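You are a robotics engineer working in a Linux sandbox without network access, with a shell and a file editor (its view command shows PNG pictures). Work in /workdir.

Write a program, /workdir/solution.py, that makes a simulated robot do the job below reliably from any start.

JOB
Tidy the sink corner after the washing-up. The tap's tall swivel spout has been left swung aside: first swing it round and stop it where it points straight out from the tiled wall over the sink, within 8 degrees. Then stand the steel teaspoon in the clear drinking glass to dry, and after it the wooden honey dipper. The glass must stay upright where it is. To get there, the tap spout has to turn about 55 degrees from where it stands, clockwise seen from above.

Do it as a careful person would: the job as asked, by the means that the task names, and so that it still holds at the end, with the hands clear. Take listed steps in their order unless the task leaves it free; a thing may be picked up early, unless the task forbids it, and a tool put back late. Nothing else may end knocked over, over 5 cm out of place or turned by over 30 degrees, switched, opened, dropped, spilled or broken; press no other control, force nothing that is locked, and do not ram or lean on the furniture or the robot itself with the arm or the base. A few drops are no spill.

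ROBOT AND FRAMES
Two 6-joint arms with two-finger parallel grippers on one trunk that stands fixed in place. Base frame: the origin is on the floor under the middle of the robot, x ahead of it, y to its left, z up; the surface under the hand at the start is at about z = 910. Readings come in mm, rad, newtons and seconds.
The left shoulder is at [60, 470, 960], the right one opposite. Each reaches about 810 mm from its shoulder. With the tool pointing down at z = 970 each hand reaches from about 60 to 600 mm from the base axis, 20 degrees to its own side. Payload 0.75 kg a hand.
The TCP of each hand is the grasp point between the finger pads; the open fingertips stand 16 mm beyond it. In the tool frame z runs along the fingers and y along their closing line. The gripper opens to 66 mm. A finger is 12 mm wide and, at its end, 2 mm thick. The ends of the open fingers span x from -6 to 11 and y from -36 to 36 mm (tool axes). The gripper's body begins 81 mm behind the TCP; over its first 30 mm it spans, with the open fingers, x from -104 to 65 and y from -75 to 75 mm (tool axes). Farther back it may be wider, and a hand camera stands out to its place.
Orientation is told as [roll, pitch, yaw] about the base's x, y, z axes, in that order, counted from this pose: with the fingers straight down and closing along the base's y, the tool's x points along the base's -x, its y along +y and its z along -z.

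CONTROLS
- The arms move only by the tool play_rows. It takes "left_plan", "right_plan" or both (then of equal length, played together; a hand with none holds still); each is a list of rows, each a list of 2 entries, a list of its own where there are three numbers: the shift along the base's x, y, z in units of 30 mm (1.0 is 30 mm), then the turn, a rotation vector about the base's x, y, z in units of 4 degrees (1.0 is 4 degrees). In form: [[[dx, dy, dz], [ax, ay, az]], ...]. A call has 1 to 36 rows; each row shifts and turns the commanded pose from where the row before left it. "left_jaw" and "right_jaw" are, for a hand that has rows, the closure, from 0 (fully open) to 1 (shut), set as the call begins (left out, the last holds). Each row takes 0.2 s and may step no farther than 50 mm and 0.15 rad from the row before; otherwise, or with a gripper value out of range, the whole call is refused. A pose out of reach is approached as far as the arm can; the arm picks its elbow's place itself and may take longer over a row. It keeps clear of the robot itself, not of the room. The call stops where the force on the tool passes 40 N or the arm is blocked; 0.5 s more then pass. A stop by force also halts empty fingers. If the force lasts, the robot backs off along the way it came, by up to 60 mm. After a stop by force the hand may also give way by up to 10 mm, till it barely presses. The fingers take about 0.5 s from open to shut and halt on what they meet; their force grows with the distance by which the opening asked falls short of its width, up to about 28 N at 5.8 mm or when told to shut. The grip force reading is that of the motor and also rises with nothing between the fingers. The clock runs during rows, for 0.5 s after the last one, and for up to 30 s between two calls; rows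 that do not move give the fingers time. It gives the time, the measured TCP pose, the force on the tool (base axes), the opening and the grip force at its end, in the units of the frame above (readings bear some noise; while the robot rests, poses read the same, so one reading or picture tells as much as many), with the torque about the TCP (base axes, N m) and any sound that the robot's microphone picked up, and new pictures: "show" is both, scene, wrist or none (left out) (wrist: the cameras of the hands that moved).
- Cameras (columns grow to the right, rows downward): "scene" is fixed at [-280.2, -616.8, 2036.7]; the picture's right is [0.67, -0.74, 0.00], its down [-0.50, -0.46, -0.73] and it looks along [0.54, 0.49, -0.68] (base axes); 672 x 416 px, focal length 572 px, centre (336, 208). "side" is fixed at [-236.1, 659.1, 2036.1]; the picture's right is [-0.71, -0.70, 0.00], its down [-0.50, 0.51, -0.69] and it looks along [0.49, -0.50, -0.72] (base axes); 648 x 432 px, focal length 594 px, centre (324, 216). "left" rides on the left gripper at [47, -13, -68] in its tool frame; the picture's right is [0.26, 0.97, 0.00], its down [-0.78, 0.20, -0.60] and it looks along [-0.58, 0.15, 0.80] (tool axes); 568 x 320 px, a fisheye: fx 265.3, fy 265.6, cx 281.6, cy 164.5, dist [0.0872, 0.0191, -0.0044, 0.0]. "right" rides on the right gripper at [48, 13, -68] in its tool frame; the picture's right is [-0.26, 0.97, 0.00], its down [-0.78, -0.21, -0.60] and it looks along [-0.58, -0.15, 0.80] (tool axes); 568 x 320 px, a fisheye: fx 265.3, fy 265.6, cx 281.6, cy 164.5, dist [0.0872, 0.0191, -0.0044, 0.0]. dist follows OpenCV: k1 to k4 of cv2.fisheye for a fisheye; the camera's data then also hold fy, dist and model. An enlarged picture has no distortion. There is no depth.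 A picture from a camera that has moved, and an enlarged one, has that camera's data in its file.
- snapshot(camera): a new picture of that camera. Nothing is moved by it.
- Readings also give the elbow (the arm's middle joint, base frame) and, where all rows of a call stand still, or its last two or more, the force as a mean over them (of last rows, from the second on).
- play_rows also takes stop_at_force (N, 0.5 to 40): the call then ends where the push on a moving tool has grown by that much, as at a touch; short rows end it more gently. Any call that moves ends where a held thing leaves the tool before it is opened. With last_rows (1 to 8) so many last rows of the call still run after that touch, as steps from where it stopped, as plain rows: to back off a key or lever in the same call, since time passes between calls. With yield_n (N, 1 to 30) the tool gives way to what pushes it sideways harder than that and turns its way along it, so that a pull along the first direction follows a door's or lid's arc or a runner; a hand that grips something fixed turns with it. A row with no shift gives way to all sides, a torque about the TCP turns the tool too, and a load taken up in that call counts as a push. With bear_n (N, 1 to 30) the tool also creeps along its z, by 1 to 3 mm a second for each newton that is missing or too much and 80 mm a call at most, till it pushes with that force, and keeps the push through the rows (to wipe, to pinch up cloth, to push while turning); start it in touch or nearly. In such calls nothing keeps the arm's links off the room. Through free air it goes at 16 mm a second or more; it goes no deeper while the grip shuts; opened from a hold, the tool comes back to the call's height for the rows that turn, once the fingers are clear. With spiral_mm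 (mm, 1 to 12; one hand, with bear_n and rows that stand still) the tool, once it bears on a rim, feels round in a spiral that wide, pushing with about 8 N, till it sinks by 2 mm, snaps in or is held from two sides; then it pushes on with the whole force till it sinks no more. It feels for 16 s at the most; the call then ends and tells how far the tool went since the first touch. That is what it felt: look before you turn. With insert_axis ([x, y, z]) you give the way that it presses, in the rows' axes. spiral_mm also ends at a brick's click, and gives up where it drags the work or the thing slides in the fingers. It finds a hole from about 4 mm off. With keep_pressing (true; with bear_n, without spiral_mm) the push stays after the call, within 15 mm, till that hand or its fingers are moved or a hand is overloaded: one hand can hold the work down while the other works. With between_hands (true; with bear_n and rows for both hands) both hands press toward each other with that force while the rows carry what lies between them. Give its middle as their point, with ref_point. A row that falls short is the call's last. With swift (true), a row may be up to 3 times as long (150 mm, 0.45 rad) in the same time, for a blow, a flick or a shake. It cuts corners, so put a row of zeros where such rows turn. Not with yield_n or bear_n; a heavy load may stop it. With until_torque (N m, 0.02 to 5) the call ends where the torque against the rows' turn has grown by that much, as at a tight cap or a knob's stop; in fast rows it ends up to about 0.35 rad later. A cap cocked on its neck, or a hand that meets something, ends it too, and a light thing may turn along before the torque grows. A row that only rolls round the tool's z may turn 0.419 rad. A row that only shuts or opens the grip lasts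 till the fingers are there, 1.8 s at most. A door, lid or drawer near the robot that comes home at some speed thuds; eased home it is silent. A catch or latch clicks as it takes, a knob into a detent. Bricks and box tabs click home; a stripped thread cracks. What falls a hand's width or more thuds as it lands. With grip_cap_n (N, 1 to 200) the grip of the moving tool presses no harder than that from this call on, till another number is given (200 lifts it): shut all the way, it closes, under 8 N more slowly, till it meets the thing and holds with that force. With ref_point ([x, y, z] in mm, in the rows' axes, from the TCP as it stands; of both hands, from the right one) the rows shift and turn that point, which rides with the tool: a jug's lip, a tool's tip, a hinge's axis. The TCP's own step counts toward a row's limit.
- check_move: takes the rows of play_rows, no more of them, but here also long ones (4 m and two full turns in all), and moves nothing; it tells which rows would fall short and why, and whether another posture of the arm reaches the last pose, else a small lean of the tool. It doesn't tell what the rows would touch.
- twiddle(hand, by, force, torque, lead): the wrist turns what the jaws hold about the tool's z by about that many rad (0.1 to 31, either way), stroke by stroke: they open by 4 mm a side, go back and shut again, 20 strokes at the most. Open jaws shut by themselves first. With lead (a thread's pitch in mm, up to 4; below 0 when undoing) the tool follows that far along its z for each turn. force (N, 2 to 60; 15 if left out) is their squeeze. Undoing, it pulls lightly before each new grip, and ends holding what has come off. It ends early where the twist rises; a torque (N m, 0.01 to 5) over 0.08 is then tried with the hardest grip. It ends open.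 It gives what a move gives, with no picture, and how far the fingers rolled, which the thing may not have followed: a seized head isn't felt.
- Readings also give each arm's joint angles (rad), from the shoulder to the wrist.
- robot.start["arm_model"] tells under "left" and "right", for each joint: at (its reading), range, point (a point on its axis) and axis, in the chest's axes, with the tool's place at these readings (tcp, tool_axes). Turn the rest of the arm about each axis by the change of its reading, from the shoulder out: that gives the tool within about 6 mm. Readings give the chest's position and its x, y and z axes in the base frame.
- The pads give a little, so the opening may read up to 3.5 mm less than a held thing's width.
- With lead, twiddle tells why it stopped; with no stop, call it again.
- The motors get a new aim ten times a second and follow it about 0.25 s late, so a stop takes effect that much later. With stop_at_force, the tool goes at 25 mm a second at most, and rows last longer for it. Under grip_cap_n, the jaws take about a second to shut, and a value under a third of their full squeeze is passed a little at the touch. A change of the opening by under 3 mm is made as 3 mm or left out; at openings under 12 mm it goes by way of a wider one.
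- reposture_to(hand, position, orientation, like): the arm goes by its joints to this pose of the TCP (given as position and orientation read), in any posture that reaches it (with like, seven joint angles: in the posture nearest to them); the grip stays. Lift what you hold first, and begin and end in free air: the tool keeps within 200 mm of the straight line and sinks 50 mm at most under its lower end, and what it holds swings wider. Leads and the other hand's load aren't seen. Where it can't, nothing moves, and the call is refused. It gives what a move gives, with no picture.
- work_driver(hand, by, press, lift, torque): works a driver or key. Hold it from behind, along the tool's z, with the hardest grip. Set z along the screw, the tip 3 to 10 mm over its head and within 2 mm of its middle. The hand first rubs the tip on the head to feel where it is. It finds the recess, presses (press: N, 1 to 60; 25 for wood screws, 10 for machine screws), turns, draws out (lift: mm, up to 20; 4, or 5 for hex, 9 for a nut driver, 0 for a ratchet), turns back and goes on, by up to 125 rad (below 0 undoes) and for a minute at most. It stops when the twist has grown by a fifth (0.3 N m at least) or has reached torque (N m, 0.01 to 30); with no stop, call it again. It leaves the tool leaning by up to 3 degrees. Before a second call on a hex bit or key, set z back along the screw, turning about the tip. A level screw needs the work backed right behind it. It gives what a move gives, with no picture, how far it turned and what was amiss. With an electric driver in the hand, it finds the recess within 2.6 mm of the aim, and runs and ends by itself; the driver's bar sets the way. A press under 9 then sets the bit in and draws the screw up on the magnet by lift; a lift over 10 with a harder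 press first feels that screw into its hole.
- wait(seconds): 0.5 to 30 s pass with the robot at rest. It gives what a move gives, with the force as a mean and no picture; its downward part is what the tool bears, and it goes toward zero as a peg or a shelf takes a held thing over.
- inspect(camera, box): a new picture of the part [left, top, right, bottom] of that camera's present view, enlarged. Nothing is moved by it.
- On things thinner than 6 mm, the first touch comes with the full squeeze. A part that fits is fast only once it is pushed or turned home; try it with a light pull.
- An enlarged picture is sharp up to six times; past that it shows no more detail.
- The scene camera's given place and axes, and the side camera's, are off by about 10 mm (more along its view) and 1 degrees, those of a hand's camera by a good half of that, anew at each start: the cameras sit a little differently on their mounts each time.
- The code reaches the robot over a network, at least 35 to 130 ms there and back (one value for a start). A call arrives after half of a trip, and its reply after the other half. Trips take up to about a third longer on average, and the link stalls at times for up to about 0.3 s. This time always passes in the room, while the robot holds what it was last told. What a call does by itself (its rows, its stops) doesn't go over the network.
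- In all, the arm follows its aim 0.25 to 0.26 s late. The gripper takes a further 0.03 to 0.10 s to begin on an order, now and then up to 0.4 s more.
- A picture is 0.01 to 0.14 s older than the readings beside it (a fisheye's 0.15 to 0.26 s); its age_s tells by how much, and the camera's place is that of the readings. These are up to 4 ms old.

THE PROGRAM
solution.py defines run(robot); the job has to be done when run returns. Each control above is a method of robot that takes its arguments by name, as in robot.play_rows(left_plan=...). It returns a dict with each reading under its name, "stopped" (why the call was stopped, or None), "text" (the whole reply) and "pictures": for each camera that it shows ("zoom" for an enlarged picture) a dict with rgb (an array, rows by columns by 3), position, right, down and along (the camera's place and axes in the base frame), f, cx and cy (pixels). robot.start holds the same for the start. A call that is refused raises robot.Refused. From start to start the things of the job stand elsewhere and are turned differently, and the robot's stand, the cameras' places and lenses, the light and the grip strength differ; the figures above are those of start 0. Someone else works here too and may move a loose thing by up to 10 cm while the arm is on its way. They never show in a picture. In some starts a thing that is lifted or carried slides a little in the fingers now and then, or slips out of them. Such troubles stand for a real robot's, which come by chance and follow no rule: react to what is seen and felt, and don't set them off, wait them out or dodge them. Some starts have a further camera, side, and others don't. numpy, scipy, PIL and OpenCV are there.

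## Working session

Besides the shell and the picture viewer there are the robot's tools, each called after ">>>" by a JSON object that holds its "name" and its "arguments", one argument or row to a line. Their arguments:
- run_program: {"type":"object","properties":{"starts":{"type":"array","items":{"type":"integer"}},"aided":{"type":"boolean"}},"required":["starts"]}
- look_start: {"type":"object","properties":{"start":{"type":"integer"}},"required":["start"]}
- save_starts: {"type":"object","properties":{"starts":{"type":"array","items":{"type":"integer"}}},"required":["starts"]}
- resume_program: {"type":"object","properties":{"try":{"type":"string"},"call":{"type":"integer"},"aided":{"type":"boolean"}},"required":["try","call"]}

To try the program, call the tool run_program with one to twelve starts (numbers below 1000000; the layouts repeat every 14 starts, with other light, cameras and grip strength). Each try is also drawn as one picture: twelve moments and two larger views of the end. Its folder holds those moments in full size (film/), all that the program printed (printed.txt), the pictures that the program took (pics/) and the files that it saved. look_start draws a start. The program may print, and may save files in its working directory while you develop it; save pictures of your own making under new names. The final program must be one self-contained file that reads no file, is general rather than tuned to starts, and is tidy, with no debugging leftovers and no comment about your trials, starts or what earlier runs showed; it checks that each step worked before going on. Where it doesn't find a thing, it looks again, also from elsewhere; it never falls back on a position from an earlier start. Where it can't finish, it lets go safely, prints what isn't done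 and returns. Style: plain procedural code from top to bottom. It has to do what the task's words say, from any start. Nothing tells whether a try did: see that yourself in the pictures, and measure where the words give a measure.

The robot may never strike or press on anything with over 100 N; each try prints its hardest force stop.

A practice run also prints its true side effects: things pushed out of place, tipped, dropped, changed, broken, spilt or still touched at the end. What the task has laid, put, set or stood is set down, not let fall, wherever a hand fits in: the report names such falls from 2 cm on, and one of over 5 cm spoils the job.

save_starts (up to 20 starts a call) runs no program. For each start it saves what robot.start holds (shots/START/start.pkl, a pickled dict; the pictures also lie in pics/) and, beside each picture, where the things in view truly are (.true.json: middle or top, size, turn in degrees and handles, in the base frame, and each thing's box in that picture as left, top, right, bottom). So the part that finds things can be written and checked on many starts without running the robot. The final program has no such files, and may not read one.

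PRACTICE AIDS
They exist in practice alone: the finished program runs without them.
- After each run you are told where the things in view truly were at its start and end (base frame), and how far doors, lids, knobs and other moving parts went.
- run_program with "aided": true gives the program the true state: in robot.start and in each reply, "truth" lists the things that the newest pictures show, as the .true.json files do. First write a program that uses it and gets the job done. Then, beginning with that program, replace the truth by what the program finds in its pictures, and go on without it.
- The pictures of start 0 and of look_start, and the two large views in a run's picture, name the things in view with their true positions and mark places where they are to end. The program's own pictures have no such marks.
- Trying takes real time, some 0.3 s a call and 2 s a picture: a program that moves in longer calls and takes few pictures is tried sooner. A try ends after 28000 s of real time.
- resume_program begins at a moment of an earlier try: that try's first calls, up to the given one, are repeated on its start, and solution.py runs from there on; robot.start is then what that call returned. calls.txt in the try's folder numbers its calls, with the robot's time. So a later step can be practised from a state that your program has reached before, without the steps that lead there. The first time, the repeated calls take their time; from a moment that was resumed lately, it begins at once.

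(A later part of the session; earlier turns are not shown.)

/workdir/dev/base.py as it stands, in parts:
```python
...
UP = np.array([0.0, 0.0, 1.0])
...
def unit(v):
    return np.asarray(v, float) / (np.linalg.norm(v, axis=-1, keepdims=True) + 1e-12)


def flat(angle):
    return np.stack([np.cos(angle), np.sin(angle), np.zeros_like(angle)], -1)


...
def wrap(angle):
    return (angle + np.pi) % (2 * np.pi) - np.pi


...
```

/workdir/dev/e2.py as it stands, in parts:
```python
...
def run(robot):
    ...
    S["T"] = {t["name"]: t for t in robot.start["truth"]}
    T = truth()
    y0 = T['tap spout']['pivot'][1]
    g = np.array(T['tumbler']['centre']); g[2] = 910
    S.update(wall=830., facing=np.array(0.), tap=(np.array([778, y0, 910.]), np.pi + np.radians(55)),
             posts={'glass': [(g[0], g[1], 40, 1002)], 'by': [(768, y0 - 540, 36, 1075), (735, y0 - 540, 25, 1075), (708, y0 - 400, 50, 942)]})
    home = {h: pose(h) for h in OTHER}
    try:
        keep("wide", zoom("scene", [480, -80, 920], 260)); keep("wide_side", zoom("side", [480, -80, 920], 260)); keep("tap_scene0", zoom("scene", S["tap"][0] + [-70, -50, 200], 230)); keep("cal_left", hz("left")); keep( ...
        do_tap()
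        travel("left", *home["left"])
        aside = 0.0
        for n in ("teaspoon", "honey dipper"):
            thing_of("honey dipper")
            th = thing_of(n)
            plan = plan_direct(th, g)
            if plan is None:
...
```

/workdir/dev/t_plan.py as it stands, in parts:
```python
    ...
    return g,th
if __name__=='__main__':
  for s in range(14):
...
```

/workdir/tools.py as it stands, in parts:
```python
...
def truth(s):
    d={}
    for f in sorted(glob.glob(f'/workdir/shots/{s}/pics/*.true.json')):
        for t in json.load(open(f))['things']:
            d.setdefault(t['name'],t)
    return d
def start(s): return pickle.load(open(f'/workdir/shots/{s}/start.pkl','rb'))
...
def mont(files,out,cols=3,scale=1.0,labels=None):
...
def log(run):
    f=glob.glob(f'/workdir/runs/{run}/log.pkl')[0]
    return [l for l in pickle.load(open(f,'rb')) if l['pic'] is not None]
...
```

View /workdir/pics/m.png

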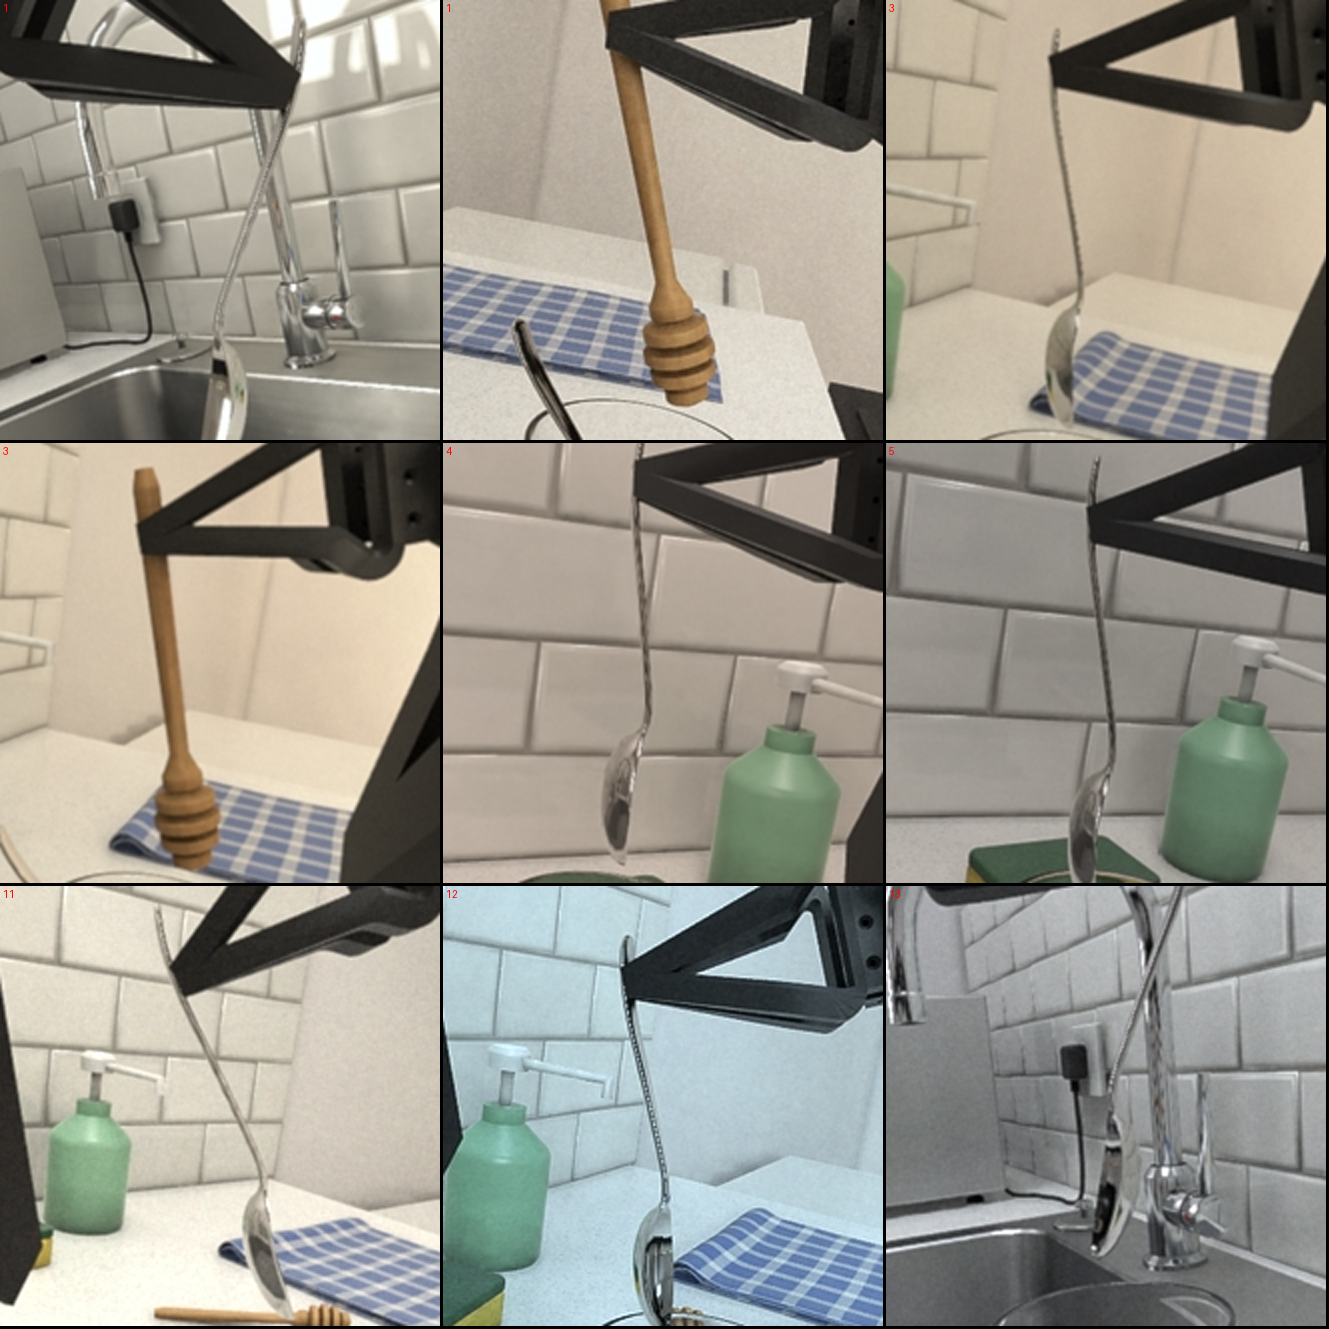

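```bash
cd /workdir && python - <<'E'
import sys; sys.path.insert(0,'dev')
import tools, numpy as np, cv2
np.set_printoptions(precision=3,suppress=True,linewidth=200)
ims=[];lab=[]
for s in (1,2,3,4,5,6,8,9,11,12,13):
    L=tools.log(f'006_start{s}')
    for l in L:
        if l['tag']=='wide':
            c=l['pic']; o=tools.start(s)['pictures']['scene']
            if s<3: print({k:v for k,v in c.items() if k!='rgb'},c['rgb'].shape,'\n',{k:v for k,v in o.items() if k!='rgb'},o['rgb'].shape)
            ims.append(c['rgb']); lab.append(s)
tools.mont(ims,'pics/m.png',3,0.75,lab)
print([ (s,'side' in tools.start(s)['pictures']) for s in range(34)])
print(tools.start(0).keys())
E
```

```text
{'position': array([ 295.3,  533.3, 1890.5]), 'right': array([-0.969, -0.246,  0.   ]), 'down': array([-0.199,  0.783, -0.589]), 'along': array([ 0.145, -0.571, -0.808]), 'f': 929.7, 'cx': 359.5, 'cy': 164.4, 'age_s': 0.088} (416, 672, 3) 
 {'position': array([ 295.3,  533.3, 1890.5]), 'right': array([-0.969, -0.246,  0.   ]), 'down': array([-0.199,  0.783, -0.589]), 'along': array([ 0.145, -0.571, -0.808]), 'f': 554.2, 'cx': 336.0, 'cy': 208.0, 'age_s': 0.081} (416, 672, 3)
{'position': array([ 265.4,  709.5, 1717.8]), 'right': array([-0.968, -0.249,  0.   ]), 'down': array([-0.158,  0.611, -0.776]), 'along': array([ 0.194, -0.751, -0.631]), 'f': 914.4, 'cx': 345.6, 'cy': 126.4, 'age_s': 0.105} (416, 672, 3) 
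 {'position': array([ 265.4,  709.5, 1717.8]), 'right': array([-0.968, -0.249,  0.   ]), 'down': array([-0.158,  0.611, -0.776]), 'along': array([ 0.194, -0.751, -0.631]), 'f': 571.5, 'cx': 336.0, 'cy': 208.0, 'age_s': 0.121} (416, 672, 3)
[(0, True), (1, True), (2, True), (3, True), (4, True), (5, True), (6, True), (7, True), (8, True), (9, True), (10, True), (11, True), (12, True), (13, True), (14, True), (15, True), (16, True), (17, True), (18, True), (19, True), (20, True), (21, True), (22, True), (23, True), (24, True), (25, True), (26, True), (27, True), (28, True), (29, True), (30, True), (31, True), (32, True), (33, True)]
dict_keys(['stopped', 'text', 'time_s', 'left_position', 'left_orientation', 'left_force', 'left_moment', 'left_width', 'left_grip_force', 'left_joint angles', 'left_elbow', 'right_position', 'right_orientation', 'right_force', 'right_moment', 'right_width', 'right_grip_force', 'right_joint angles', 'right_elbow', 'chest position', 'chest axes', 'pictures', 'arm_model'])
```

View /workdir/pics/m.png

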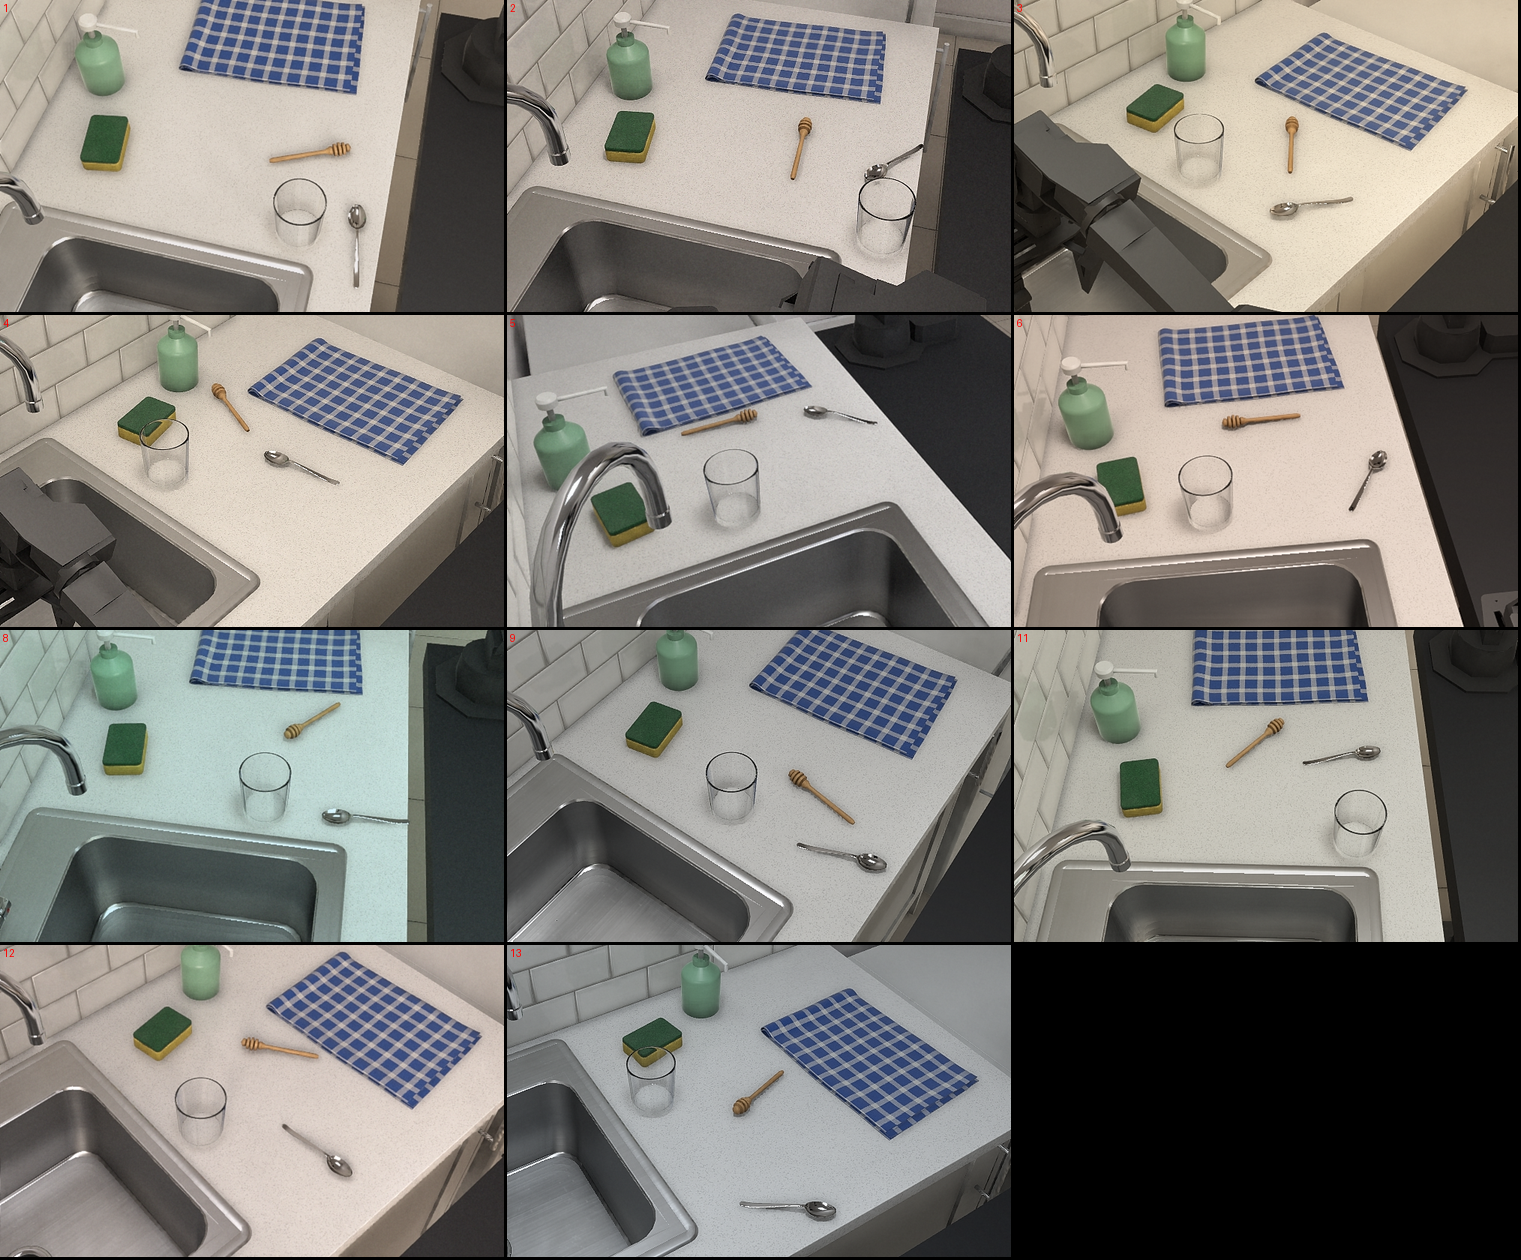

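```bash
mkdir -p /workdir/src && cd /workdir && cp dev/base.py src/a_base.py && cat > src/c_vision.py <<'E'


def project(cam, p):
    d = (p - cam["position"]) @ np.array([cam["right"], cam["down"], cam["along"]]).T
    return d[..., :2] * (cam["f"] / np.maximum(d[..., 2:], 1.0)) + [cam["cx"], cam["cy"]]


def back_project(cam, uv, height):
    uv = (np.asarray(uv, float) - [cam["cx"], cam["cy"]]) / cam["f"]
    ray = uv @ np.array([cam["right"], cam["down"]]) + cam["along"]
    return cam["position"] + ray * (height - cam["position"][2]) / np.minimum(ray[..., 2:], -0.05)


def sample(image, uv):
    points = uv.reshape(-1, 2).astype(np.float32)
    rows = np.pad(points, ((0, -len(points) % 1024), (0, 0))).reshape(-1, 1024, 2)
    values = cv2.remap(image, rows, None, cv2.INTER_LINEAR, borderMode=cv2.BORDER_CONSTANT)
    return values.reshape(-1, image.shape[2])[:len(points)].reshape(*uv.shape[:-1], -1)


def develop(picture):
    """The picture's camera with its white-balanced colours and four layers: edge direction (two), edge strength, wood."""
    cam = {key: np.array(picture[key], float) for key in ("position", "right", "down", "along", "f", "cx", "cy")}
    rgb = cv2.GaussianBlur(picture["rgb"].astype(np.float32), (0, 0), 0.9)
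    grey = rgb.mean(2)
    white = np.median(rgb[grey >= np.percentile(grey, 65)], 0)
    colour = rgb / white
    shade = np.log(colour + 0.1)
    gx, gy = cv2.Sobel(shade, -1, 1, 0), cv2.Sobel(shade, -1, 0, 1)
    power = (gx * gx + gy * gy).mean(2)
    scale = power + 9 * np.median(power[grey >= np.median(grey)]) + 0.01
    red, green, blue = np.moveaxis(np.log(colour + 0.03), 2, 0)
    wood = np.clip((red - blue - 0.3) / 0.3, 0, 1) * np.clip((red - green - 0.14) / 0.12, 0, 1) * (colour[..., 0] > 0.15)
    layers = np.dstack([(gx * gx - gy * gy).mean(2) / scale, 2 * (gx * gy).mean(2) / scale, power / scale, wood])
    return dict(cam, colour=colour, layers={0: layers.astype(np.float32)})


def layers_at(cam, points, blur):
    """Picture places of the points and the layers there, blurred by about that many mm."""
    pixels = blur * cam["f"] / np.linalg.norm(points.reshape(-1, 3)[::7].mean(0) - cam["position"])
    level = max(1, int(round(2 * np.log2(max(pixels, 0.5)))) + 2)
    if level not in cam["layers"]:
        cam["layers"][level] = cv2.GaussianBlur(cam["layers"][0], (0, 0), 2 ** (level / 2 - 1))
    uv = project(cam, points)
    return uv, sample(cam["layers"][level], uv)


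def support(cam, curves, blur):
    """For each point of the curves, how clearly an edge of the picture runs along them, from -1 to 1."""
    uv, layers = layers_at(cam, curves, blur)
    t = unit(np.gradient(uv, axis=-2))
    return layers[..., 0] * (t[..., 1] ** 2 - t[..., 0] ** 2) - 2 * layers[..., 1] * t[..., 0] * t[..., 1]


def outline(cam, spine, radius, across=None, thickness=None):
    """The two sides of a round or flattened rod as the camera sees them."""
    side = unit(np.cross(np.gradient(spine, axis=-2), spine - cam["position"]))
    if across is not None:
        share = (side * across[:, None]).sum(-1) ** 2
        radius = np.sqrt(share * radius ** 2 + (1 - share) * thickness ** 2)
    side = side * np.asarray(radius)[..., None]
    return np.stack([spine + side, spine - side], -3)


def search(score, seeds, steps, blur, keep=6):
    """The best row of parameters and its score: the best seeds are refined on ever sharper layers."""
    values = np.concatenate([score(seeds[k:k + 6000], blur) for k in range(0, len(seeds), 6000)])
    rows = []
    while len(rows) < keep and np.isfinite(values.max()):
        rows.append(seeds[np.argmax(values)])
        values[(np.abs(seeds - rows[-1]) <= 2.5 * np.array(steps)).all(1)] = -np.inf
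    rows = np.array(rows)
    moves = lattice(*[(0, -step, step) for step in steps])
    for size in (0.7, 0.7, 0.5, 0.35, 0.35, 0.25, 0.18, 0.12):
        near = rows[:, None] + size * moves
        values = score(near.reshape(-1, len(steps)), size * blur).reshape(len(rows), -1)
        rows = near[np.arange(len(rows)), values.argmax(1)]
    best = values.max(1).argmax()
    return rows[best], values[best].max()


def lattice(*axes):
    return np.stack(np.meshgrid(*axes, indexing="ij"), -1).reshape(-1, len(axes)).astype(float)


def span(middle, reach, step):
    return middle + step * np.arange(-(reach // step), reach // step + 1)


def thing_spine(name, origin, along, normal):
    """Centre line of a thing whose handle ends over the origin, on a plane with that normal."""
    shape = SHAPES[name]
    return origin[:, None] + shape[:, :1] * along[:, None] + shape[:, 1:2] * normal[:, None]


def thing_match(cam, name, origin, along, normal, blur):
    """How well the handle and the head of the thing show at rows of poses."""
    shape = SHAPES[name]
    spine = thing_spine(name, origin, along, normal)
    edges = support(cam, outline(cam, spine, shape[:, 2], np.cross(normal, along), shape[:, 3]), blur).mean(1)
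    inside = layers_at(cam, spine, blur)[1]
    match = 0.5 * edges + 0.5 * inside[..., 3] if name == DIPPER else edges - inside[..., 3]
    head = shape[:, 0] > NECK
    if name == SPOON:
        match[:, head] = 0.7 * match[:, head] + 0.3 * inside[:, head, 2]
    return match[:, ~head].mean(1), match[:, head].mean(1)


def find_lying(cam, name, xs, ys, headings, close=False):
    """The thing lying on the counter with its middle among the xs and ys, and how sure that is."""
    def score(rows, blur):
        along = flat(rows[:, 2])
        origin = np.c_[rows[:, :2], np.full(len(rows), COUNTER)] - LENGTH / 2 * along
        handle, head = thing_match(cam, name, origin, along, np.broadcast_to(UP, along.shape), blur)
        around = origin[:, None] + HALO[:, :1] * along[:, None] + HALO[:, 1:2] * np.cross(UP, along)[:, None] + HALO[:, 2:] * UP
        clutter = layers_at(cam, around, blur)[1][..., 3 if name == DIPPER else 2]
        both = handle if close else 0.5 * np.minimum(handle, head) + 0.25 * (handle + head)
        return both - 0.5 * clutter.mean(1)

    step = xs[1] - xs[0]
    (x, y, heading), sure = search(score, lattice(xs, ys, headings), [step, step, headings[1] - headings[0]], step / 2)
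    return {"name": name, "middle": np.array([x, y, COUNTER]), "heading": heading, "sure": sure}
E
cat > src/b_const.py <<'E'

COUNTER = 910.0
SPOON, DIPPER = "teaspoon", "honey dipper"
LENGTH, NECK = 140.0, 94.0
# Along each thing from the end of its handle: distance, height over the counter, half width, half thickness.
SHAPES = {
    SPOON: np.array([(2, 2.3, 3.6, 1), (8, 1.6, 4.5, 1), (18, 1, 4.5, 1), (30, 2.2, 4.2, 1), (42, 4, 3.8, 1),
                     (54, 6, 3.3, 1), (66, 8, 2.8, 1.1), (78, 10.3, 2.4, 1.2), (90, 12, 2.3, 1.3),
                     (97, 10, 6.5, 2.5), (102, 8.5, 11, 4), (109, 7.5, 13.8, 5), (117, 7, 14.5, 5.2),
                     (125, 7, 13, 4.8), (132, 7, 10, 3.6), (138, 8, 5, 1.6)]),
    DIPPER: np.array([(s, 3.5 + 0.07 * s, r, r) for s, r in
                      ((2, 3.2), (8, 4), (18, 4.2), (30, 4.1), (42, 4), (54, 3.9), (66, 3.8), (78, 3.7), (90, 3.6),
                       (100, 4.5), (105, 7.5), (111, 10), (118, 11.8), (125, 12), (132, 10.5), (138, 7))])}
# Places round a lying thing where the counter should be bare: along, across, height.
HALO = np.array([(-5, 0, 2), (-9, 0, 2), (-13, 0, 2), (149, 0, 8)] +
                [(s, side * w, z) for side in (-1, 1) for s, w, z in
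                 ((10, 15, 1), (40, 15, 3), (70, 15, 7), (85, 18, 9), (105, 25, 7), (128, 25, 7))], float)
GLASS_RADIUS, GLASS_HEIGHT, GLASS_FLOOR = 38.3, 92.0, 5.0
TAP_BEND, TAP_TUBE, TAP_FOOT, TAP_SHOULDER, TAP_GRIP, TAP_MOUTH = 95.0, 10.0, 95.0, 255.0, 236.0, 213.0
OTHER = {"left": "right", "right": "left"}
E
cat > dev/lib.py <<'E'
import sys,glob,time,pickle; sys.path[:0]=['/workdir','/workdir/dev']
import tools
for _f in sorted(glob.glob('/workdir/src/[a-y]_*.py')): exec(compile(open(_f).read(),_f,'exec'))
np.set_printoptions(precision=2,suppress=True,linewidth=200)
def draw(cam,rgb,curves,scale=1,im=None,col=(255,0,0),r=1):
    if im is None: im=cv2.resize(rgb,None,fx=scale,fy=scale,interpolation=cv2.INTER_CUBIC)
    for u,v in ((project(cam,curves).reshape(-1,2)+.5)*scale-.5):
        if abs(u)<1e4 and abs(v)<1e4: cv2.circle(im,(int(round(u)),int(round(v))),r,col,-1)
    return im
def lying_curves(cam,th):
    a=flat(np.array([th['heading']])); sh=SHAPES[th['name']]
    sp=thing_spine(th['name'],th['middle'][None]-70*a,a,UP[None])
    return outline(cam,sp,sh[:,2],np.cross(UP,a),sh[:,3])
def crop(im,uv,h):
    u,v=int(uv[0]),int(uv[1]); u=min(max(u,0),im.shape[1]); v=min(max(v,0),im.shape[0])
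    return np.pad(im,((h,h),(h,h),(0,0)))[v:v+2*h,u:u+2*h].copy()
RUN6=(1,2,3,4,5,6,8,9,11,12,13)
E
cat > dev/t_lying.py <<'E'
exec(open('/workdir/dev/lib.py').read())
from multiprocessing import Pool
def one(a):
    s,tag=a
    if tag in('scene','side'): pic=tools.start(s)['pictures'][tag]; T=tools.truth(s)
    else:
        l=[l for l in tools.log(f'006_start{s}') if l['tag']==tag][0]; pic=l['pic'];T=l['T']
    if pic is None: return []
    cam=develop(pic); out=[]
    for n in (SPOON,DIPPER):
        t0=time.time()
        th=find_lying(cam,n,span(470,270,8),span(-100,300,8),np.radians(np.arange(0,360,12.)))
        e=th['middle'][:2]-T[n]['centre'][:2]; a=np.degrees(wrap(th['heading']-np.radians(T[n]['yaw'])))
        out.append((s,tag,n,e,a,th['sure'],time.time()-t0))
    return out
if __name__=='__main__':
    cv2.setNumThreads(1)
    jobs=[(s,t) for s in RUN6 for t in('wide','wide_side')]+[(s,t) for s in range(34) for t in ('scene','side')]
    with Pool(4) as P: R=sum(P.map(one,jobs),[])
    for grp in (('wide','wide_side'),('scene','side')):
      for n in (SPOON,DIPPER):
        r=[x for x in R if x[2]==n and x[1] in grp]; ok=[x for x in r if np.linalg.norm(x[3])<55 and abs(x[4])<12]
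        print(grp,n,len(ok),len(r),'sure',np.percentile([x[5] for x in ok],[0,10,50,100]),'ang',np.std([x[4] for x in ok]).round(1),'t',np.mean([x[6] for x in r]).round(1))
        for x in r:
            if not any(x is y for y in ok): print('   ',x[:2],x[3],round(x[4]),round(x[5],2))
E
nproc; time python dev/t_lying.py
```

```text
2
('wide', 'wide_side') teaspoon 18 22 sure [0.46 0.52 0.6  0.64] ang 1.4 t 4.2
    (2, 'wide') [145.96 209.96] 118 0.46
    (5, 'wide') [ 73.  231.8] 50 0.47
    (8, 'wide_side') [ -70.   -249.72] 79 0.44
    (9, 'wide') [ 79.76 104.12] -24 0.44
('wide', 'wide_side') honey dipper 22 22 sure [0.55 0.59 0.68 0.77] ang 0.9 t 4.1
('scene', 'side') teaspoon 29 68 sure [0.45 0.49 0.55 0.68] ang 1.5 t 3.4
    (0, 'scene') [ -67.48 -132.  ] -155 0.55
    (0, 'side') [-67.24 265.12] -155 0.49
    (1, 'scene') [157.76  67.04] -103 0.44
    (2, 'scene') [149.72 208.04] 119 0.44
    (3, 'side') [110.76 -98.52] 61 0.47
    (4, 'scene') [182.68 278.48] 0 0.43
    (4, 'side') [203.24 -51.6 ] 144 0.52
    (5, 'scene') [150.76 227.24] -153 0.47
    (5, 'side') [196.6  -79.56] -140 0.47
    (6, 'side') [ 156.56 -164.04] 127 0.64
    (8, 'scene') [107.28  45.  ] 168 0.48
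    (8, 'side') [ -72.  -337.8] -103 0.46
    (9, 'scene') [ 82.96 102.04] -21 0.46
    (10, 'scene') [454.   62.4] 98 0.42
    (10, 'side') [119.04 208.96] 170 0.44
    (11, 'scene') [167.   210.12] -19 0.43
    (11, 'side') [215.56 209.48] -6 0.47
    (12, 'side') [ 37.12 167.04] -7 0.47
    (15, 'scene') [ 117.36 -160.8 ] 109 0.5
    (15, 'side') [128.96  56.96] -112 0.41
    (16, 'scene') [145.48 -13.24] 33 0.47
    (16, 'side') [113.16 202.44] 120 0.49
    (17, 'side') [114.52 -96.44] -113 0.51
    (18, 'scene') [216.84 -52.56] 149 0.51
    (19, 'scene') [202.52 -63.  ] -142 0.64
    (20, 'scene') [ 173.68 -168.68] -48 0.5
    (22, 'scene') [  98.16 -212.04] 40 0.53
    (22, 'side') [111.84  75.08] 168 0.48
    (23, 'side') [ 81.2 -76.2] -32 0.54
    (24, 'scene') [-29.44 281.6 ] 90 0.49
    (24, 'side') [177.28 -48.  ] -5 0.5
    (25, 'side') [-156.6    -2.04] 70 0.56
    (26, 'scene') [ 50.32 178.24] -14 0.44
    (29, 'side') [158.08  30.48] -93 0.5
    (30, 'scene') [-49.8  -97.24] 22 0.46
    (30, 'side') [162.28  19.8 ] 33 0.44
    (31, 'side') [-139.8  -162.52] -146 0.52
    (32, 'scene') [196.44 -16.96] 142 0.5
    (33, 'scene') [390.28 350.6 ] 133 0.48
('scene', 'side') honey dipper 67 68 sure [0.42 0.47 0.51 0.68] ang 1.2 t 3.7
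    (24, 'scene') [36.4  41.32] 1 0.41
real	2m58.836s
user	5m28.614s
sys	0m23.148s
```

```bash
cd /workdir && cat > dev/t_lay.py <<'E'
exec(open('/workdir/dev/lib.py').read())
ims=[]
for s,tag in ((2,'wide'),(5,'wide'),(9,'look'),(8,'look'),(2,'look')):
    l=[l for l in tools.log(f'006_start{s}') if l['tag']==tag][0]
    cam=develop(l['pic']); L=cam['layers'][0]
    ang=(np.degrees(np.arctan2(L[...,1],L[...,0]))%360/2).astype(np.uint8)
    hsv=np.dstack([ang,np.full_like(ang,255),(255*np.hypot(L[...,0],L[...,1])).astype(np.uint8)])
    im=cv2.cvtColor(hsv,cv2.COLOR_HSV2RGB)
    ims.append(im)
    if s==9: ims.append(l['pic']['rgb'])
tools.mont(ims,'pics/m.png',3,0.8)
E
python dev/t_lay.py
```

```text
(no output)
```

View /workdir/pics/m.png

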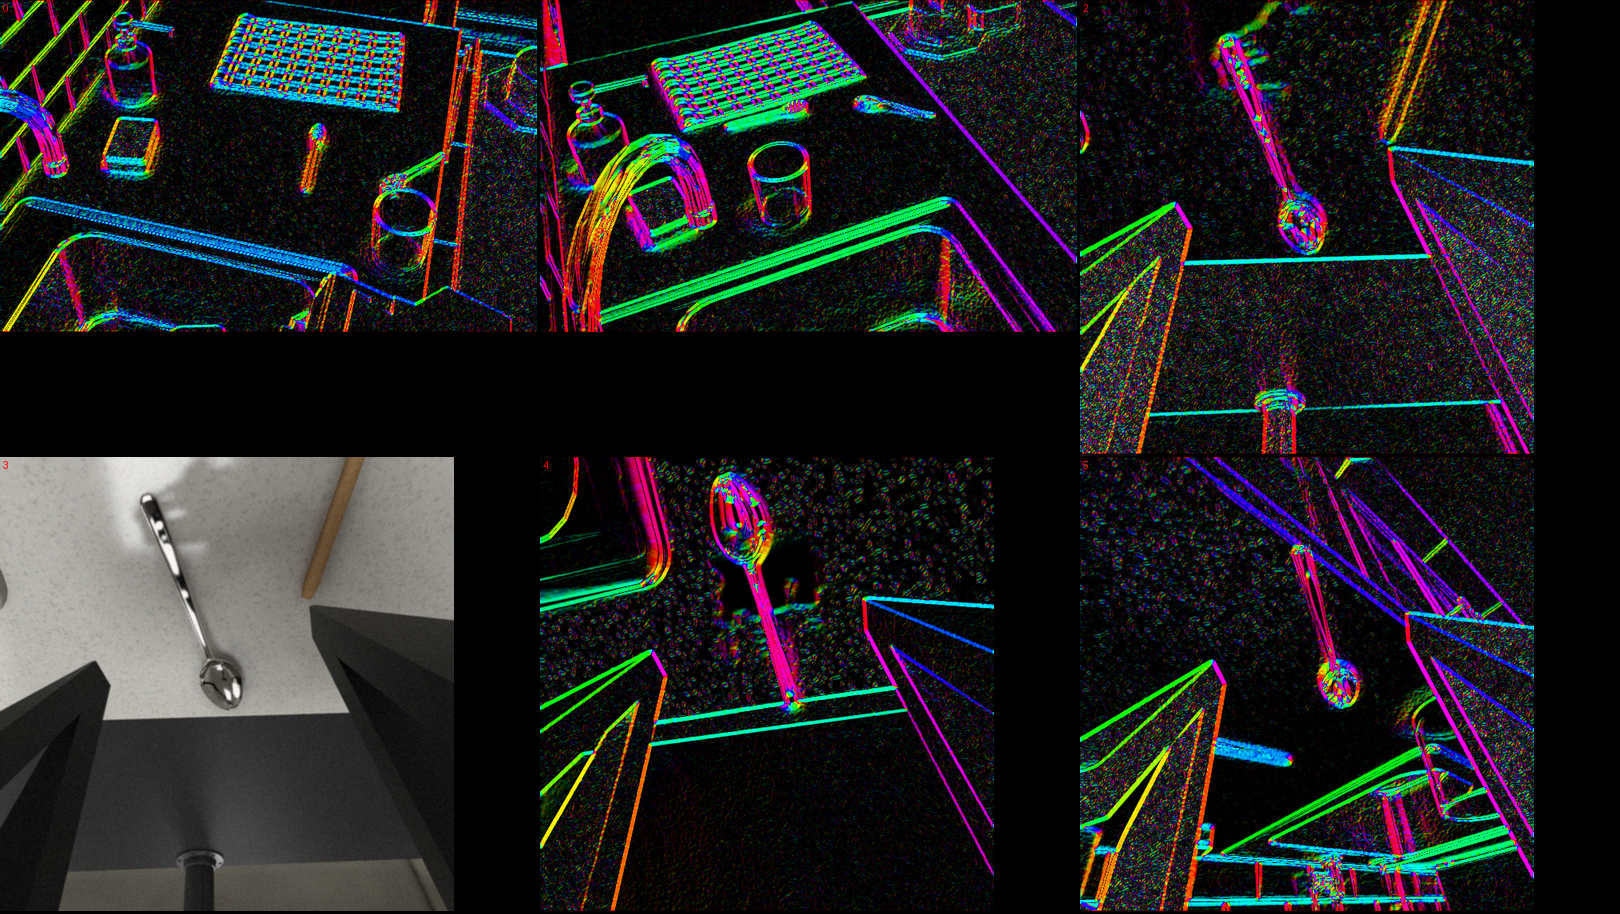

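```bash
cd /workdir && python - <<'E'
import re
s=open('src/c_vision.py').read()
s=s.replace('''    """The picture's camera with its white-balanced colours and four layers: edge direction (two), edge strength, wood."""''','''    """The picture's camera, its white-balanced colours and its layers: edge direction (two), edge strength, wood, not bare."""''')
s=s.replace('''    layers = np.dstack([(gx * gx - gy * gy).mean(2) / scale, 2 * (gx * gy).mean(2) / scale, power / scale, wood])
''','''    tint = np.ptp([red, green, blue], axis=0)
    covered = np.clip(np.max([power / scale, (tint - 0.15) / 0.2, (0.5 - colour.mean(2)) / 0.2], 0), 0, 1)
    layers = np.dstack([(gx * gx - gy * gy).mean(2) / scale, 2 * (gx * gy).mean(2) / scale, power / scale, wood, covered])
''')
a=s.index('def thing_match'); b=s.index('def find_lying')
s=s[:a]+'''def thing_match(cam, name, origin, along, normal, blur):
    """How well the handle and the head of the thing show at rows of poses."""
    shape = SHAPES[name]
    spine = thing_spine(name, origin, along, normal)
    edges = support(cam, outline(cam, spine, shape[:, 2], np.cross(normal, along), shape[:, 3]), blur).mean(1)
    inside = layers_at(cam, spine, blur)[1]
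    match = 0.5 * edges + 0.5 * inside[..., 3] if name == DIPPER else edges - inside[..., 3]
    head = shape[:, 0] > NECK
    if name == SPOON:
        crosswise = inside[:, head, 2] - support(cam, spine[:, head], blur)
        match[:, head] = 0.6 * match[:, head] + 0.6 * np.minimum(crosswise, 0.7)
    return match[:, ~head].mean(1), match[:, head].mean(1)


'''+s[b:]
s=s.replace("[..., 3 if name == DIPPER else 2]","[..., 3 if name == DIPPER else 4]")
open('src/c_vision.py','w').write(s)
E
cat > dev/t_feat.py <<'E'
exec(open('/workdir/dev/lib.py').read())
from multiprocessing import Pool
def feats(cam,name,row,blur=0.5):
    rows=row[None]; along=flat(rows[:,2]); origin=np.c_[rows[:,:2],[COUNTER]]-70*along; normal=UP[None]
    shape=SHAPES[name]; spine=thing_spine(name,origin,along,normal); head=shape[:,0]>NECK
    edges=support(cam,outline(cam,spine,shape[:,2],np.cross(normal,along),shape[:,3]),blur).mean(1)[0]
    inside=layers_at(cam,spine,blur)[1][0]; cw=inside[head,2]-support(cam,spine[:,head],blur)[0]
    around=origin[:,None]+HALO[:,:1]*along[:,None]+HALO[:,1:2]*np.cross(UP,along)[:,None]+HALO[:,2:]*UP
    A=layers_at(cam,around,blur)[1][0]
    return np.array([edges[~head].mean(),edges[head].mean(),cw.mean(),inside[head,2].mean(),A[:4,4].mean(),A[4:,4].mean(),A[4:,2].mean()])
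def one(a):
    s,tag=a
    if tag in('scene','side'): pic=tools.start(s)['pictures'][tag]; T=tools.truth(s)
    else:
        l=[l for l in tools.log(f'006_start{s}') if l['tag']==tag][0]; pic=l['pic'];T=l['T']
    cam=develop(pic); n=SPOON; c=T[n]['centre']; h=np.radians(T[n]['yaw'])
    good=find_lying(cam,n,span(c[0],48,8),span(c[1],48,8),span(h,0.21,0.1))
    global search
    s0=search
    def s1(score,seeds,*a,**k):
        return s0(score,seeds[np.hypot(*(seeds[:,:2]-good['middle'][:2]).T)>60],*a,**k)
    search=s1
    bad=find_lying(cam,n,span(470,270,10),span(-100,300,10),np.radians(np.arange(0,360,15.)))
    search=s0
    return s,tag,good,bad,feats(cam,n,np.r_[good['middle'][:2],good['heading']]),feats(cam,n,np.r_[bad['middle'][:2],bad['heading']])
if __name__=='__main__':
    cv2.setNumThreads(1)
    jobs=[(s,t) for s in RUN6 for t in('wide','wide_side')]+[(s,t) for s in range(14,26) for t in ('scene','side')]
    with Pool(2) as P: R=P.map(one,jobs)
    for s,tag,g,b,fg,fb in R: print(s,tag,round(g['sure'],2),fg,'|',round(b['sure'],2),fb,b['middle'][:2].round())
E
time python dev/t_feat.py
```

```text
1 wide 0.64 [0.66 0.67 1.13 0.85 0.1  0.11 0.11] | 0.44 [0.65 0.58 1.39 0.79 0.15 0.29 0.26] [ 383. -107.]
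1 wide_side 0.52 [0.59 0.5  0.88 0.9  0.08 0.22 0.22] | 0.37 [0.57 0.32 0.55 0.56 0.31 0.17 0.17] [377.  92.]
2 wide 0.49 [0.64 0.41 0.84 0.81 0.63 0.15 0.15] | 0.33 [0.73 0.3  0.47 0.85 0.47 0.23 0.18] [385.  84.]
2 wide_side 0.56 [0.7  0.56 0.96 0.89 0.42 0.23 0.23] | 0.38 [0.58 0.32 0.52 0.59 0.19 0.14 0.14] [384. 108.]
3 wide 0.52 [0.68 0.55 0.84 0.88 0.08 0.42 0.42] | 0.39 [0.58 0.35 0.62 0.68 0.28 0.12 0.12] [382.  97.]
3 wide_side 0.58 [0.63 0.64 0.8  0.89 0.15 0.14 0.14] | 0.37 [0.7  0.51 0.38 0.31 0.5  0.28 0.28] [486.  77.]
4 wide 0.57 [0.72 0.56 0.97 0.87 0.13 0.36 0.36] | 0.39 [0.64 0.34 0.66 0.74 0.46 0.12 0.12] [374.  94.]
4 wide_side 0.56 [0.6  0.4  0.85 0.85 0.08 0.09 0.09] | 0.35 [0.71 0.22 0.79 0.8  0.36 0.18 0.18] [341. 136.]
5 wide 0.53 [0.71 0.62 0.53 0.91 0.11 0.34 0.34] | 0.39 [0.83 0.43 0.37 0.8  0.6  0.2  0.14] [382.  77.]
5 wide_side 0.6 [0.66 0.59 0.87 0.93 0.31 0.08 0.08] | 0.36 [0.72 0.25 0.92 0.85 0.55 0.19 0.19] [318. 130.]
6 wide 0.64 [0.72 0.51 0.85 0.91 0.32 0.09 0.09] | 0.43 [0.78 0.43 0.4  0.83 0.26 0.21 0.21] [394.  80.]
6 wide_side 0.65 [0.73 0.6  1.19 0.91 0.21 0.16 0.16] | 0.46 [0.8  0.32 1.05 0.94 0.03 0.04 0.04] [ 470. -204.]
8 wide 0.66 [0.74 0.65 0.94 0.86 0.19 0.17 0.17] | 0.41 [0.77 0.36 0.55 0.74 0.43 0.09 0.09] [385.  21.]
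8 wide_side 0.5 [0.64 0.49 0.87 0.79 0.67 0.18 0.18] | 0.38 [0.69 0.38 0.68 0.89 0.1  0.21 0.21] [ 396. -260.]
9 wide 0.62 [0.68 0.69 1.07 0.91 0.11 0.19 0.19] | 0.39 [0.68 0.36 0.54 0.78 0.24 0.21 0.21] [378.  70.]
9 wide_side 0.65 [0.73 0.57 0.99 0.93 0.11 0.17 0.17] | 0.36 [0.67 0.39 0.29 0.34 0.18 0.21 0.21] [536.  71.]
11 wide 0.63 [0.73 0.61 0.82 0.92 0.1  0.21 0.21] | 0.41 [0.71 0.71 1.25 0.83 0.19 0.23 0.23] [ 499. -176.]
11 wide_side 0.61 [0.67 0.46 1.05 0.89 0.15 0.09 0.09] | 0.4 [0.6  0.72 1.47 0.91 0.18 0.25 0.25] [ 512. -161.]
12 wide 0.64 [0.7  0.76 0.72 0.8  0.13 0.16 0.16] | 0.39 [0.76 0.38 0.46 0.69 0.55 0.17 0.17] [377.  83.]
12 wide_side 0.64 [0.75 0.65 0.88 0.87 0.16 0.27 0.27] | 0.38 [0.82 0.32 0.42 0.84 0.57 0.12 0.12] [397.  78.]
13 wide 0.62 [0.71 0.58 0.94 0.9  0.08 0.2  0.2 ] | 0.4 [0.63 0.36 0.66 0.62 0.25 0.17 0.17] [380. 140.]
13 wide_side 0.66 [0.8  0.51 0.91 0.8  0.18 0.12 0.12] | 0.45 [0.82 0.72 1.16 0.84 0.37 0.14 0.14] [ 517. -100.]
14 scene 0.47 [0.52 0.61 1.13 0.94 0.33 0.2  0.2 ] | 0.48 [0.87 0.86 0.92 0.96 0.64 0.31 0.31] [ 433. -275.]
14 side 0.68 [0.8  0.62 1.09 0.94 0.16 0.21 0.21] | 0.53 [0.85 0.74 1.05 0.89 0.33 0.46 0.46] [ 427. -262.]
15 scene 0.53 [0.63 0.72 1.13 0.97 0.4  0.28 0.28] | 0.44 [0.68 0.81 0.67 0.96 0.12 0.6  0.6 ] [ 379. -132.]
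15 side 0.37 [0.48 0.8  1.1  0.95 0.47 0.41 0.33] | 0.48 [0.6  0.29 0.89 0.7  0.15 0.18 0.18] [ 227. -124.]
16 scene 0.47 [0.71 0.65 1.19 0.9  0.8  0.45 0.45] | 0.4 [0.84 0.8  0.9  0.89 0.67 0.47 0.47] [ 428. -152.]
16 side 0.64 [0.78 0.67 1.07 0.88 0.52 0.24 0.24] | 0.42 [0.86 0.36 0.64 0.92 0.66 0.16 0.16] [380.  78.]
17 scene 0.63 [0.82 0.59 1.21 0.95 0.22 0.33 0.33] | 0.41 [0.64 0.73 1.16 0.9  0.31 0.37 0.37] [ 486. -130.]
17 side 0.49 [0.55 0.59 1.1  0.93 0.15 0.26 0.26] | 0.58 [0.83 0.78 1.25 0.9  0.53 0.25 0.25] [ 463. -142.]
18 scene 0.54 [0.68 0.53 1.09 0.9  0.27 0.33 0.33] | 0.4 [0.72 0.28 0.62 0.8  0.09 0.27 0.27] [395.  72.]
18 side 0.5 [0.63 0.74 0.69 0.89 0.15 0.38 0.38] | 0.5 [0.78 0.67 1.02 0.94 0.23 0.42 0.42] [ 630. -176.]
19 scene 0.35 [0.37 0.44 0.78 0.92 0.25 0.15 0.15] | 0.66 [0.81 0.79 0.78 0.96 0.07 0.07 0.07] [ 509. -215.]
19 side 0.5 [0.61 0.64 0.63 0.9  0.16 0.3  0.3 ] | 0.44 [0.72 0.74 0.83 0.89 0.25 0.49 0.49] [ 506. -228.]
20 scene 0.49 [0.59 0.52 1.09 0.9  0.25 0.29 0.29] | 0.43 [0.71 0.66 1.16 0.88 0.25 0.5  0.5 ] [ 499. -222.]
20 side 0.56 [0.59 0.63 1.14 0.9  0.06 0.2  0.2 ] | 0.41 [0.88 0.44 1.   0.93 0.37 0.41 0.41] [ 482. -182.]
21 scene 0.49 [0.56 0.71 0.89 0.93 0.09 0.31 0.31] | 0.43 [0.58 0.53 1.28 0.76 0.44 0.34 0.32] [ 419. -272.]
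21 side 0.63 [0.81 0.59 0.86 0.94 0.32 0.23 0.23] | 0.41 [0.67 0.19 0.96 0.82 0.24 0.28 0.28] [724.  80.]
22 scene 0.47 [0.65 0.47 0.8  0.85 0.75 0.23 0.23] | 0.51 [0.81 0.68 0.71 0.97 0.06 0.29 0.29] [ 392. -234.]
22 side 0.58 [0.77 0.65 0.96 0.89 0.85 0.22 0.22] | 0.48 [0.78 0.79 1.1  0.86 0.43 0.38 0.38] [ 403. -222.]
23 scene 0.56 [0.67 0.66 1.04 0.96 0.24 0.28 0.28] | 0.48 [0.85 0.73 1.17 0.93 0.33 0.4  0.4 ] [ 409. -114.]
23 side 0.46 [0.57 0.61 0.78 0.89 0.2  0.34 0.34] | 0.39 [0.78 0.6  0.85 0.95 0.15 0.62 0.62] [ 395. -100.]
24 scene 0.25 [0.48 0.32 0.67 0.83 0.57 0.46 0.46] | 0.38 [0.65 0.83 0.93 0.93 0.71 0.48 0.48] [ 486. -132.]
24 side 0.34 [0.45 0.51 0.94 0.94 0.27 0.36 0.36] | 0.49 [0.5  0.31 0.95 0.7  0.08 0.06 0.06] [ 600. -250.]
25 scene 0.54 [0.64 0.74 1.06 0.93 0.13 0.35 0.35] | 0.44 [0.59 0.37 1.01 0.8  0.26 0.33 0.31] [ 210. -220.]
25 side 0.56 [0.67 0.59 0.84 0.93 0.1  0.31 0.31] | 0.38 [0.52 0.46 0.42 0.82 0.38 0.26 0.26] [478.  78.]
real	0m22.998s
user	0m41.220s
sys	0m3.889s
```

```bash
cd /workdir && cat > dev/t_col.py <<'E'
exec(open('/workdir/dev/lib.py').read())
ims=[];lab=[]
for s in range(34):
  for tag in ('scene','side'):
    pic=tools.start(s)['pictures'][tag]; T=tools.truth(s); cam=develop(pic); n=DIPPER
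    c=T[n]['centre']; h=np.radians(T[n]['yaw'])
    th=find_lying(cam,n,span(c[0],48,8),span(c[1],48,8),span(h,0.21,0.1))
    a=flat(np.array([th['heading']])); sp=thing_spine(n,th['middle'][None]-70*a,a,UP[None])[0]
    col=np.log(sample(cam['colour'],project(cam,sp))+0.03)
    f=lambda c:np.array([np.median(c[:,0]-c[:,2]),np.median(c[:,0]-c[:,1])])
    if f(col[:9])[0]<0.5 or s in(19,24): print(s,tag,f(col[:9]),f(col[9:]),round(th['sure'],2))
    if s>=14 and tag=='scene': ims.append(cv2.resize(crop(pic['rgb'],project(cam,np.array([420,-100,910.])),100),None,fx=1.5,fy=1.5,interpolation=cv2.INTER_CUBIC)); lab.append(s)
tools.mont(ims,'pics/m.png',5,1,lab)
E
python dev/t_col.py
```

```text
0 scene [0.36 0.16] [0.57 0.23] 0.52
0 side [0.3  0.13] [0.53 0.22] 0.48
1 scene [0.38 0.16] [0.48 0.18] 0.44
1 side [0.35 0.15] [0.53 0.21] 0.47
2 scene [0.45 0.18] [0.52 0.21] 0.53
2 side [0.38 0.16] [0.52 0.21] 0.48
3 scene [0.32 0.13] [0.48 0.19] 0.45
3 side [0.39 0.17] [0.55 0.22] 0.53
4 scene [0.37 0.16] [0.53 0.22] 0.49
4 side [0.45 0.19] [0.52 0.22] 0.55
5 scene [0.4  0.17] [0.53 0.21] 0.49
5 side [0.49 0.21] [0.58 0.24] 0.63
6 scene [0.4  0.17] [0.53 0.23] 0.52
6 side [0.42 0.18] [0.54 0.24] 0.55
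7 scene [0.4  0.16] [0.49 0.2 ] 0.47
7 side [0.37 0.16] [0.57 0.23] 0.48
8 scene [0.39 0.16] [0.57 0.22] 0.5
8 side [0.5 0.2] [0.55 0.23] 0.59
9 scene [0.46 0.19] [0.56 0.23] 0.57
9 side [0.45 0.18] [0.53 0.23] 0.56
10 scene [0.46 0.2 ] [0.61 0.25] 0.61
10 side [0.39 0.16] [0.57 0.22] 0.46
11 scene [0.36 0.15] [0.51 0.21] 0.47
11 side [0.45 0.19] [0.55 0.22] 0.57
12 scene [0.38 0.16] [0.49 0.2 ] 0.42
12 side [0.43 0.19] [0.56 0.23] 0.51
13 scene [0.41 0.17] [0.57 0.23] 0.55
13 side [0.31 0.13] [0.57 0.22] 0.49
14 scene [0.44 0.18] [0.58 0.22] 0.56
14 side [0.35 0.15] [0.5  0.21] 0.46
15 scene [0.4  0.17] [0.54 0.23] 0.5
15 side [0.4  0.17] [0.52 0.21] 0.5
16 scene [0.34 0.15] [0.55 0.22] 0.49
16 side [0.46 0.19] [0.51 0.21] 0.56
17 scene [0.44 0.18] [0.52 0.21] 0.54
17 side [0.39 0.16] [0.51 0.2 ] 0.49
18 scene [0.4  0.17] [0.58 0.23] 0.53
18 side [0.39 0.17] [0.56 0.21] 0.51
19 scene [0.35 0.16] [0.55 0.22] 0.51
19 side [0.4  0.15] [0.52 0.21] 0.47
20 scene [0.37 0.16] [0.54 0.22] 0.5
20 side [0.45 0.2 ] [0.61 0.24] 0.57
21 scene [0.44 0.19] [0.59 0.24] 0.56
21 side [0.41 0.16] [0.53 0.22] 0.47
22 scene [0.33 0.14] [0.59 0.23] 0.5
22 side [0.41 0.18] [0.55 0.21] 0.52
23 scene [0.4  0.17] [0.56 0.23] 0.52
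23 side [0.43 0.18] [0.6  0.25] 0.56
24 scene [0.26 0.12] [0.5  0.21] 0.42
24 side [0.48 0.2 ] [0.57 0.23] 0.61
25 scene [0.36 0.15] [0.49 0.2 ] 0.49
25 side [0.5  0.22] [0.62 0.27] 0.68
26 scene [0.36 0.15] [0.55 0.22] 0.48
26 side [0.44 0.18] [0.54 0.22] 0.52
27 scene [0.46 0.19] [0.56 0.23] 0.58
27 side [0.44 0.18] [0.58 0.23] 0.57
28 scene [0.49 0.19] [0.66 0.25] 0.62
28 side [0.43 0.18] [0.54 0.22] 0.53
29 scene [0.45 0.18] [0.56 0.22] 0.51
29 side [0.43 0.18] [0.57 0.23] 0.55
30 scene [0.39 0.17] [0.55 0.23] 0.51
30 side [0.39 0.16] [0.55 0.22] 0.48
31 scene [0.46 0.19] [0.56 0.22] 0.59
31 side [0.44 0.18] [0.49 0.21] 0.52
32 scene [0.49 0.2 ] [0.58 0.23] 0.59
32 side [0.49 0.2 ] [0.63 0.26] 0.6
33 scene [0.43 0.19] [0.59 0.24] 0.56
33 side [0.41 0.17] [0.51 0.21] 0.51
```

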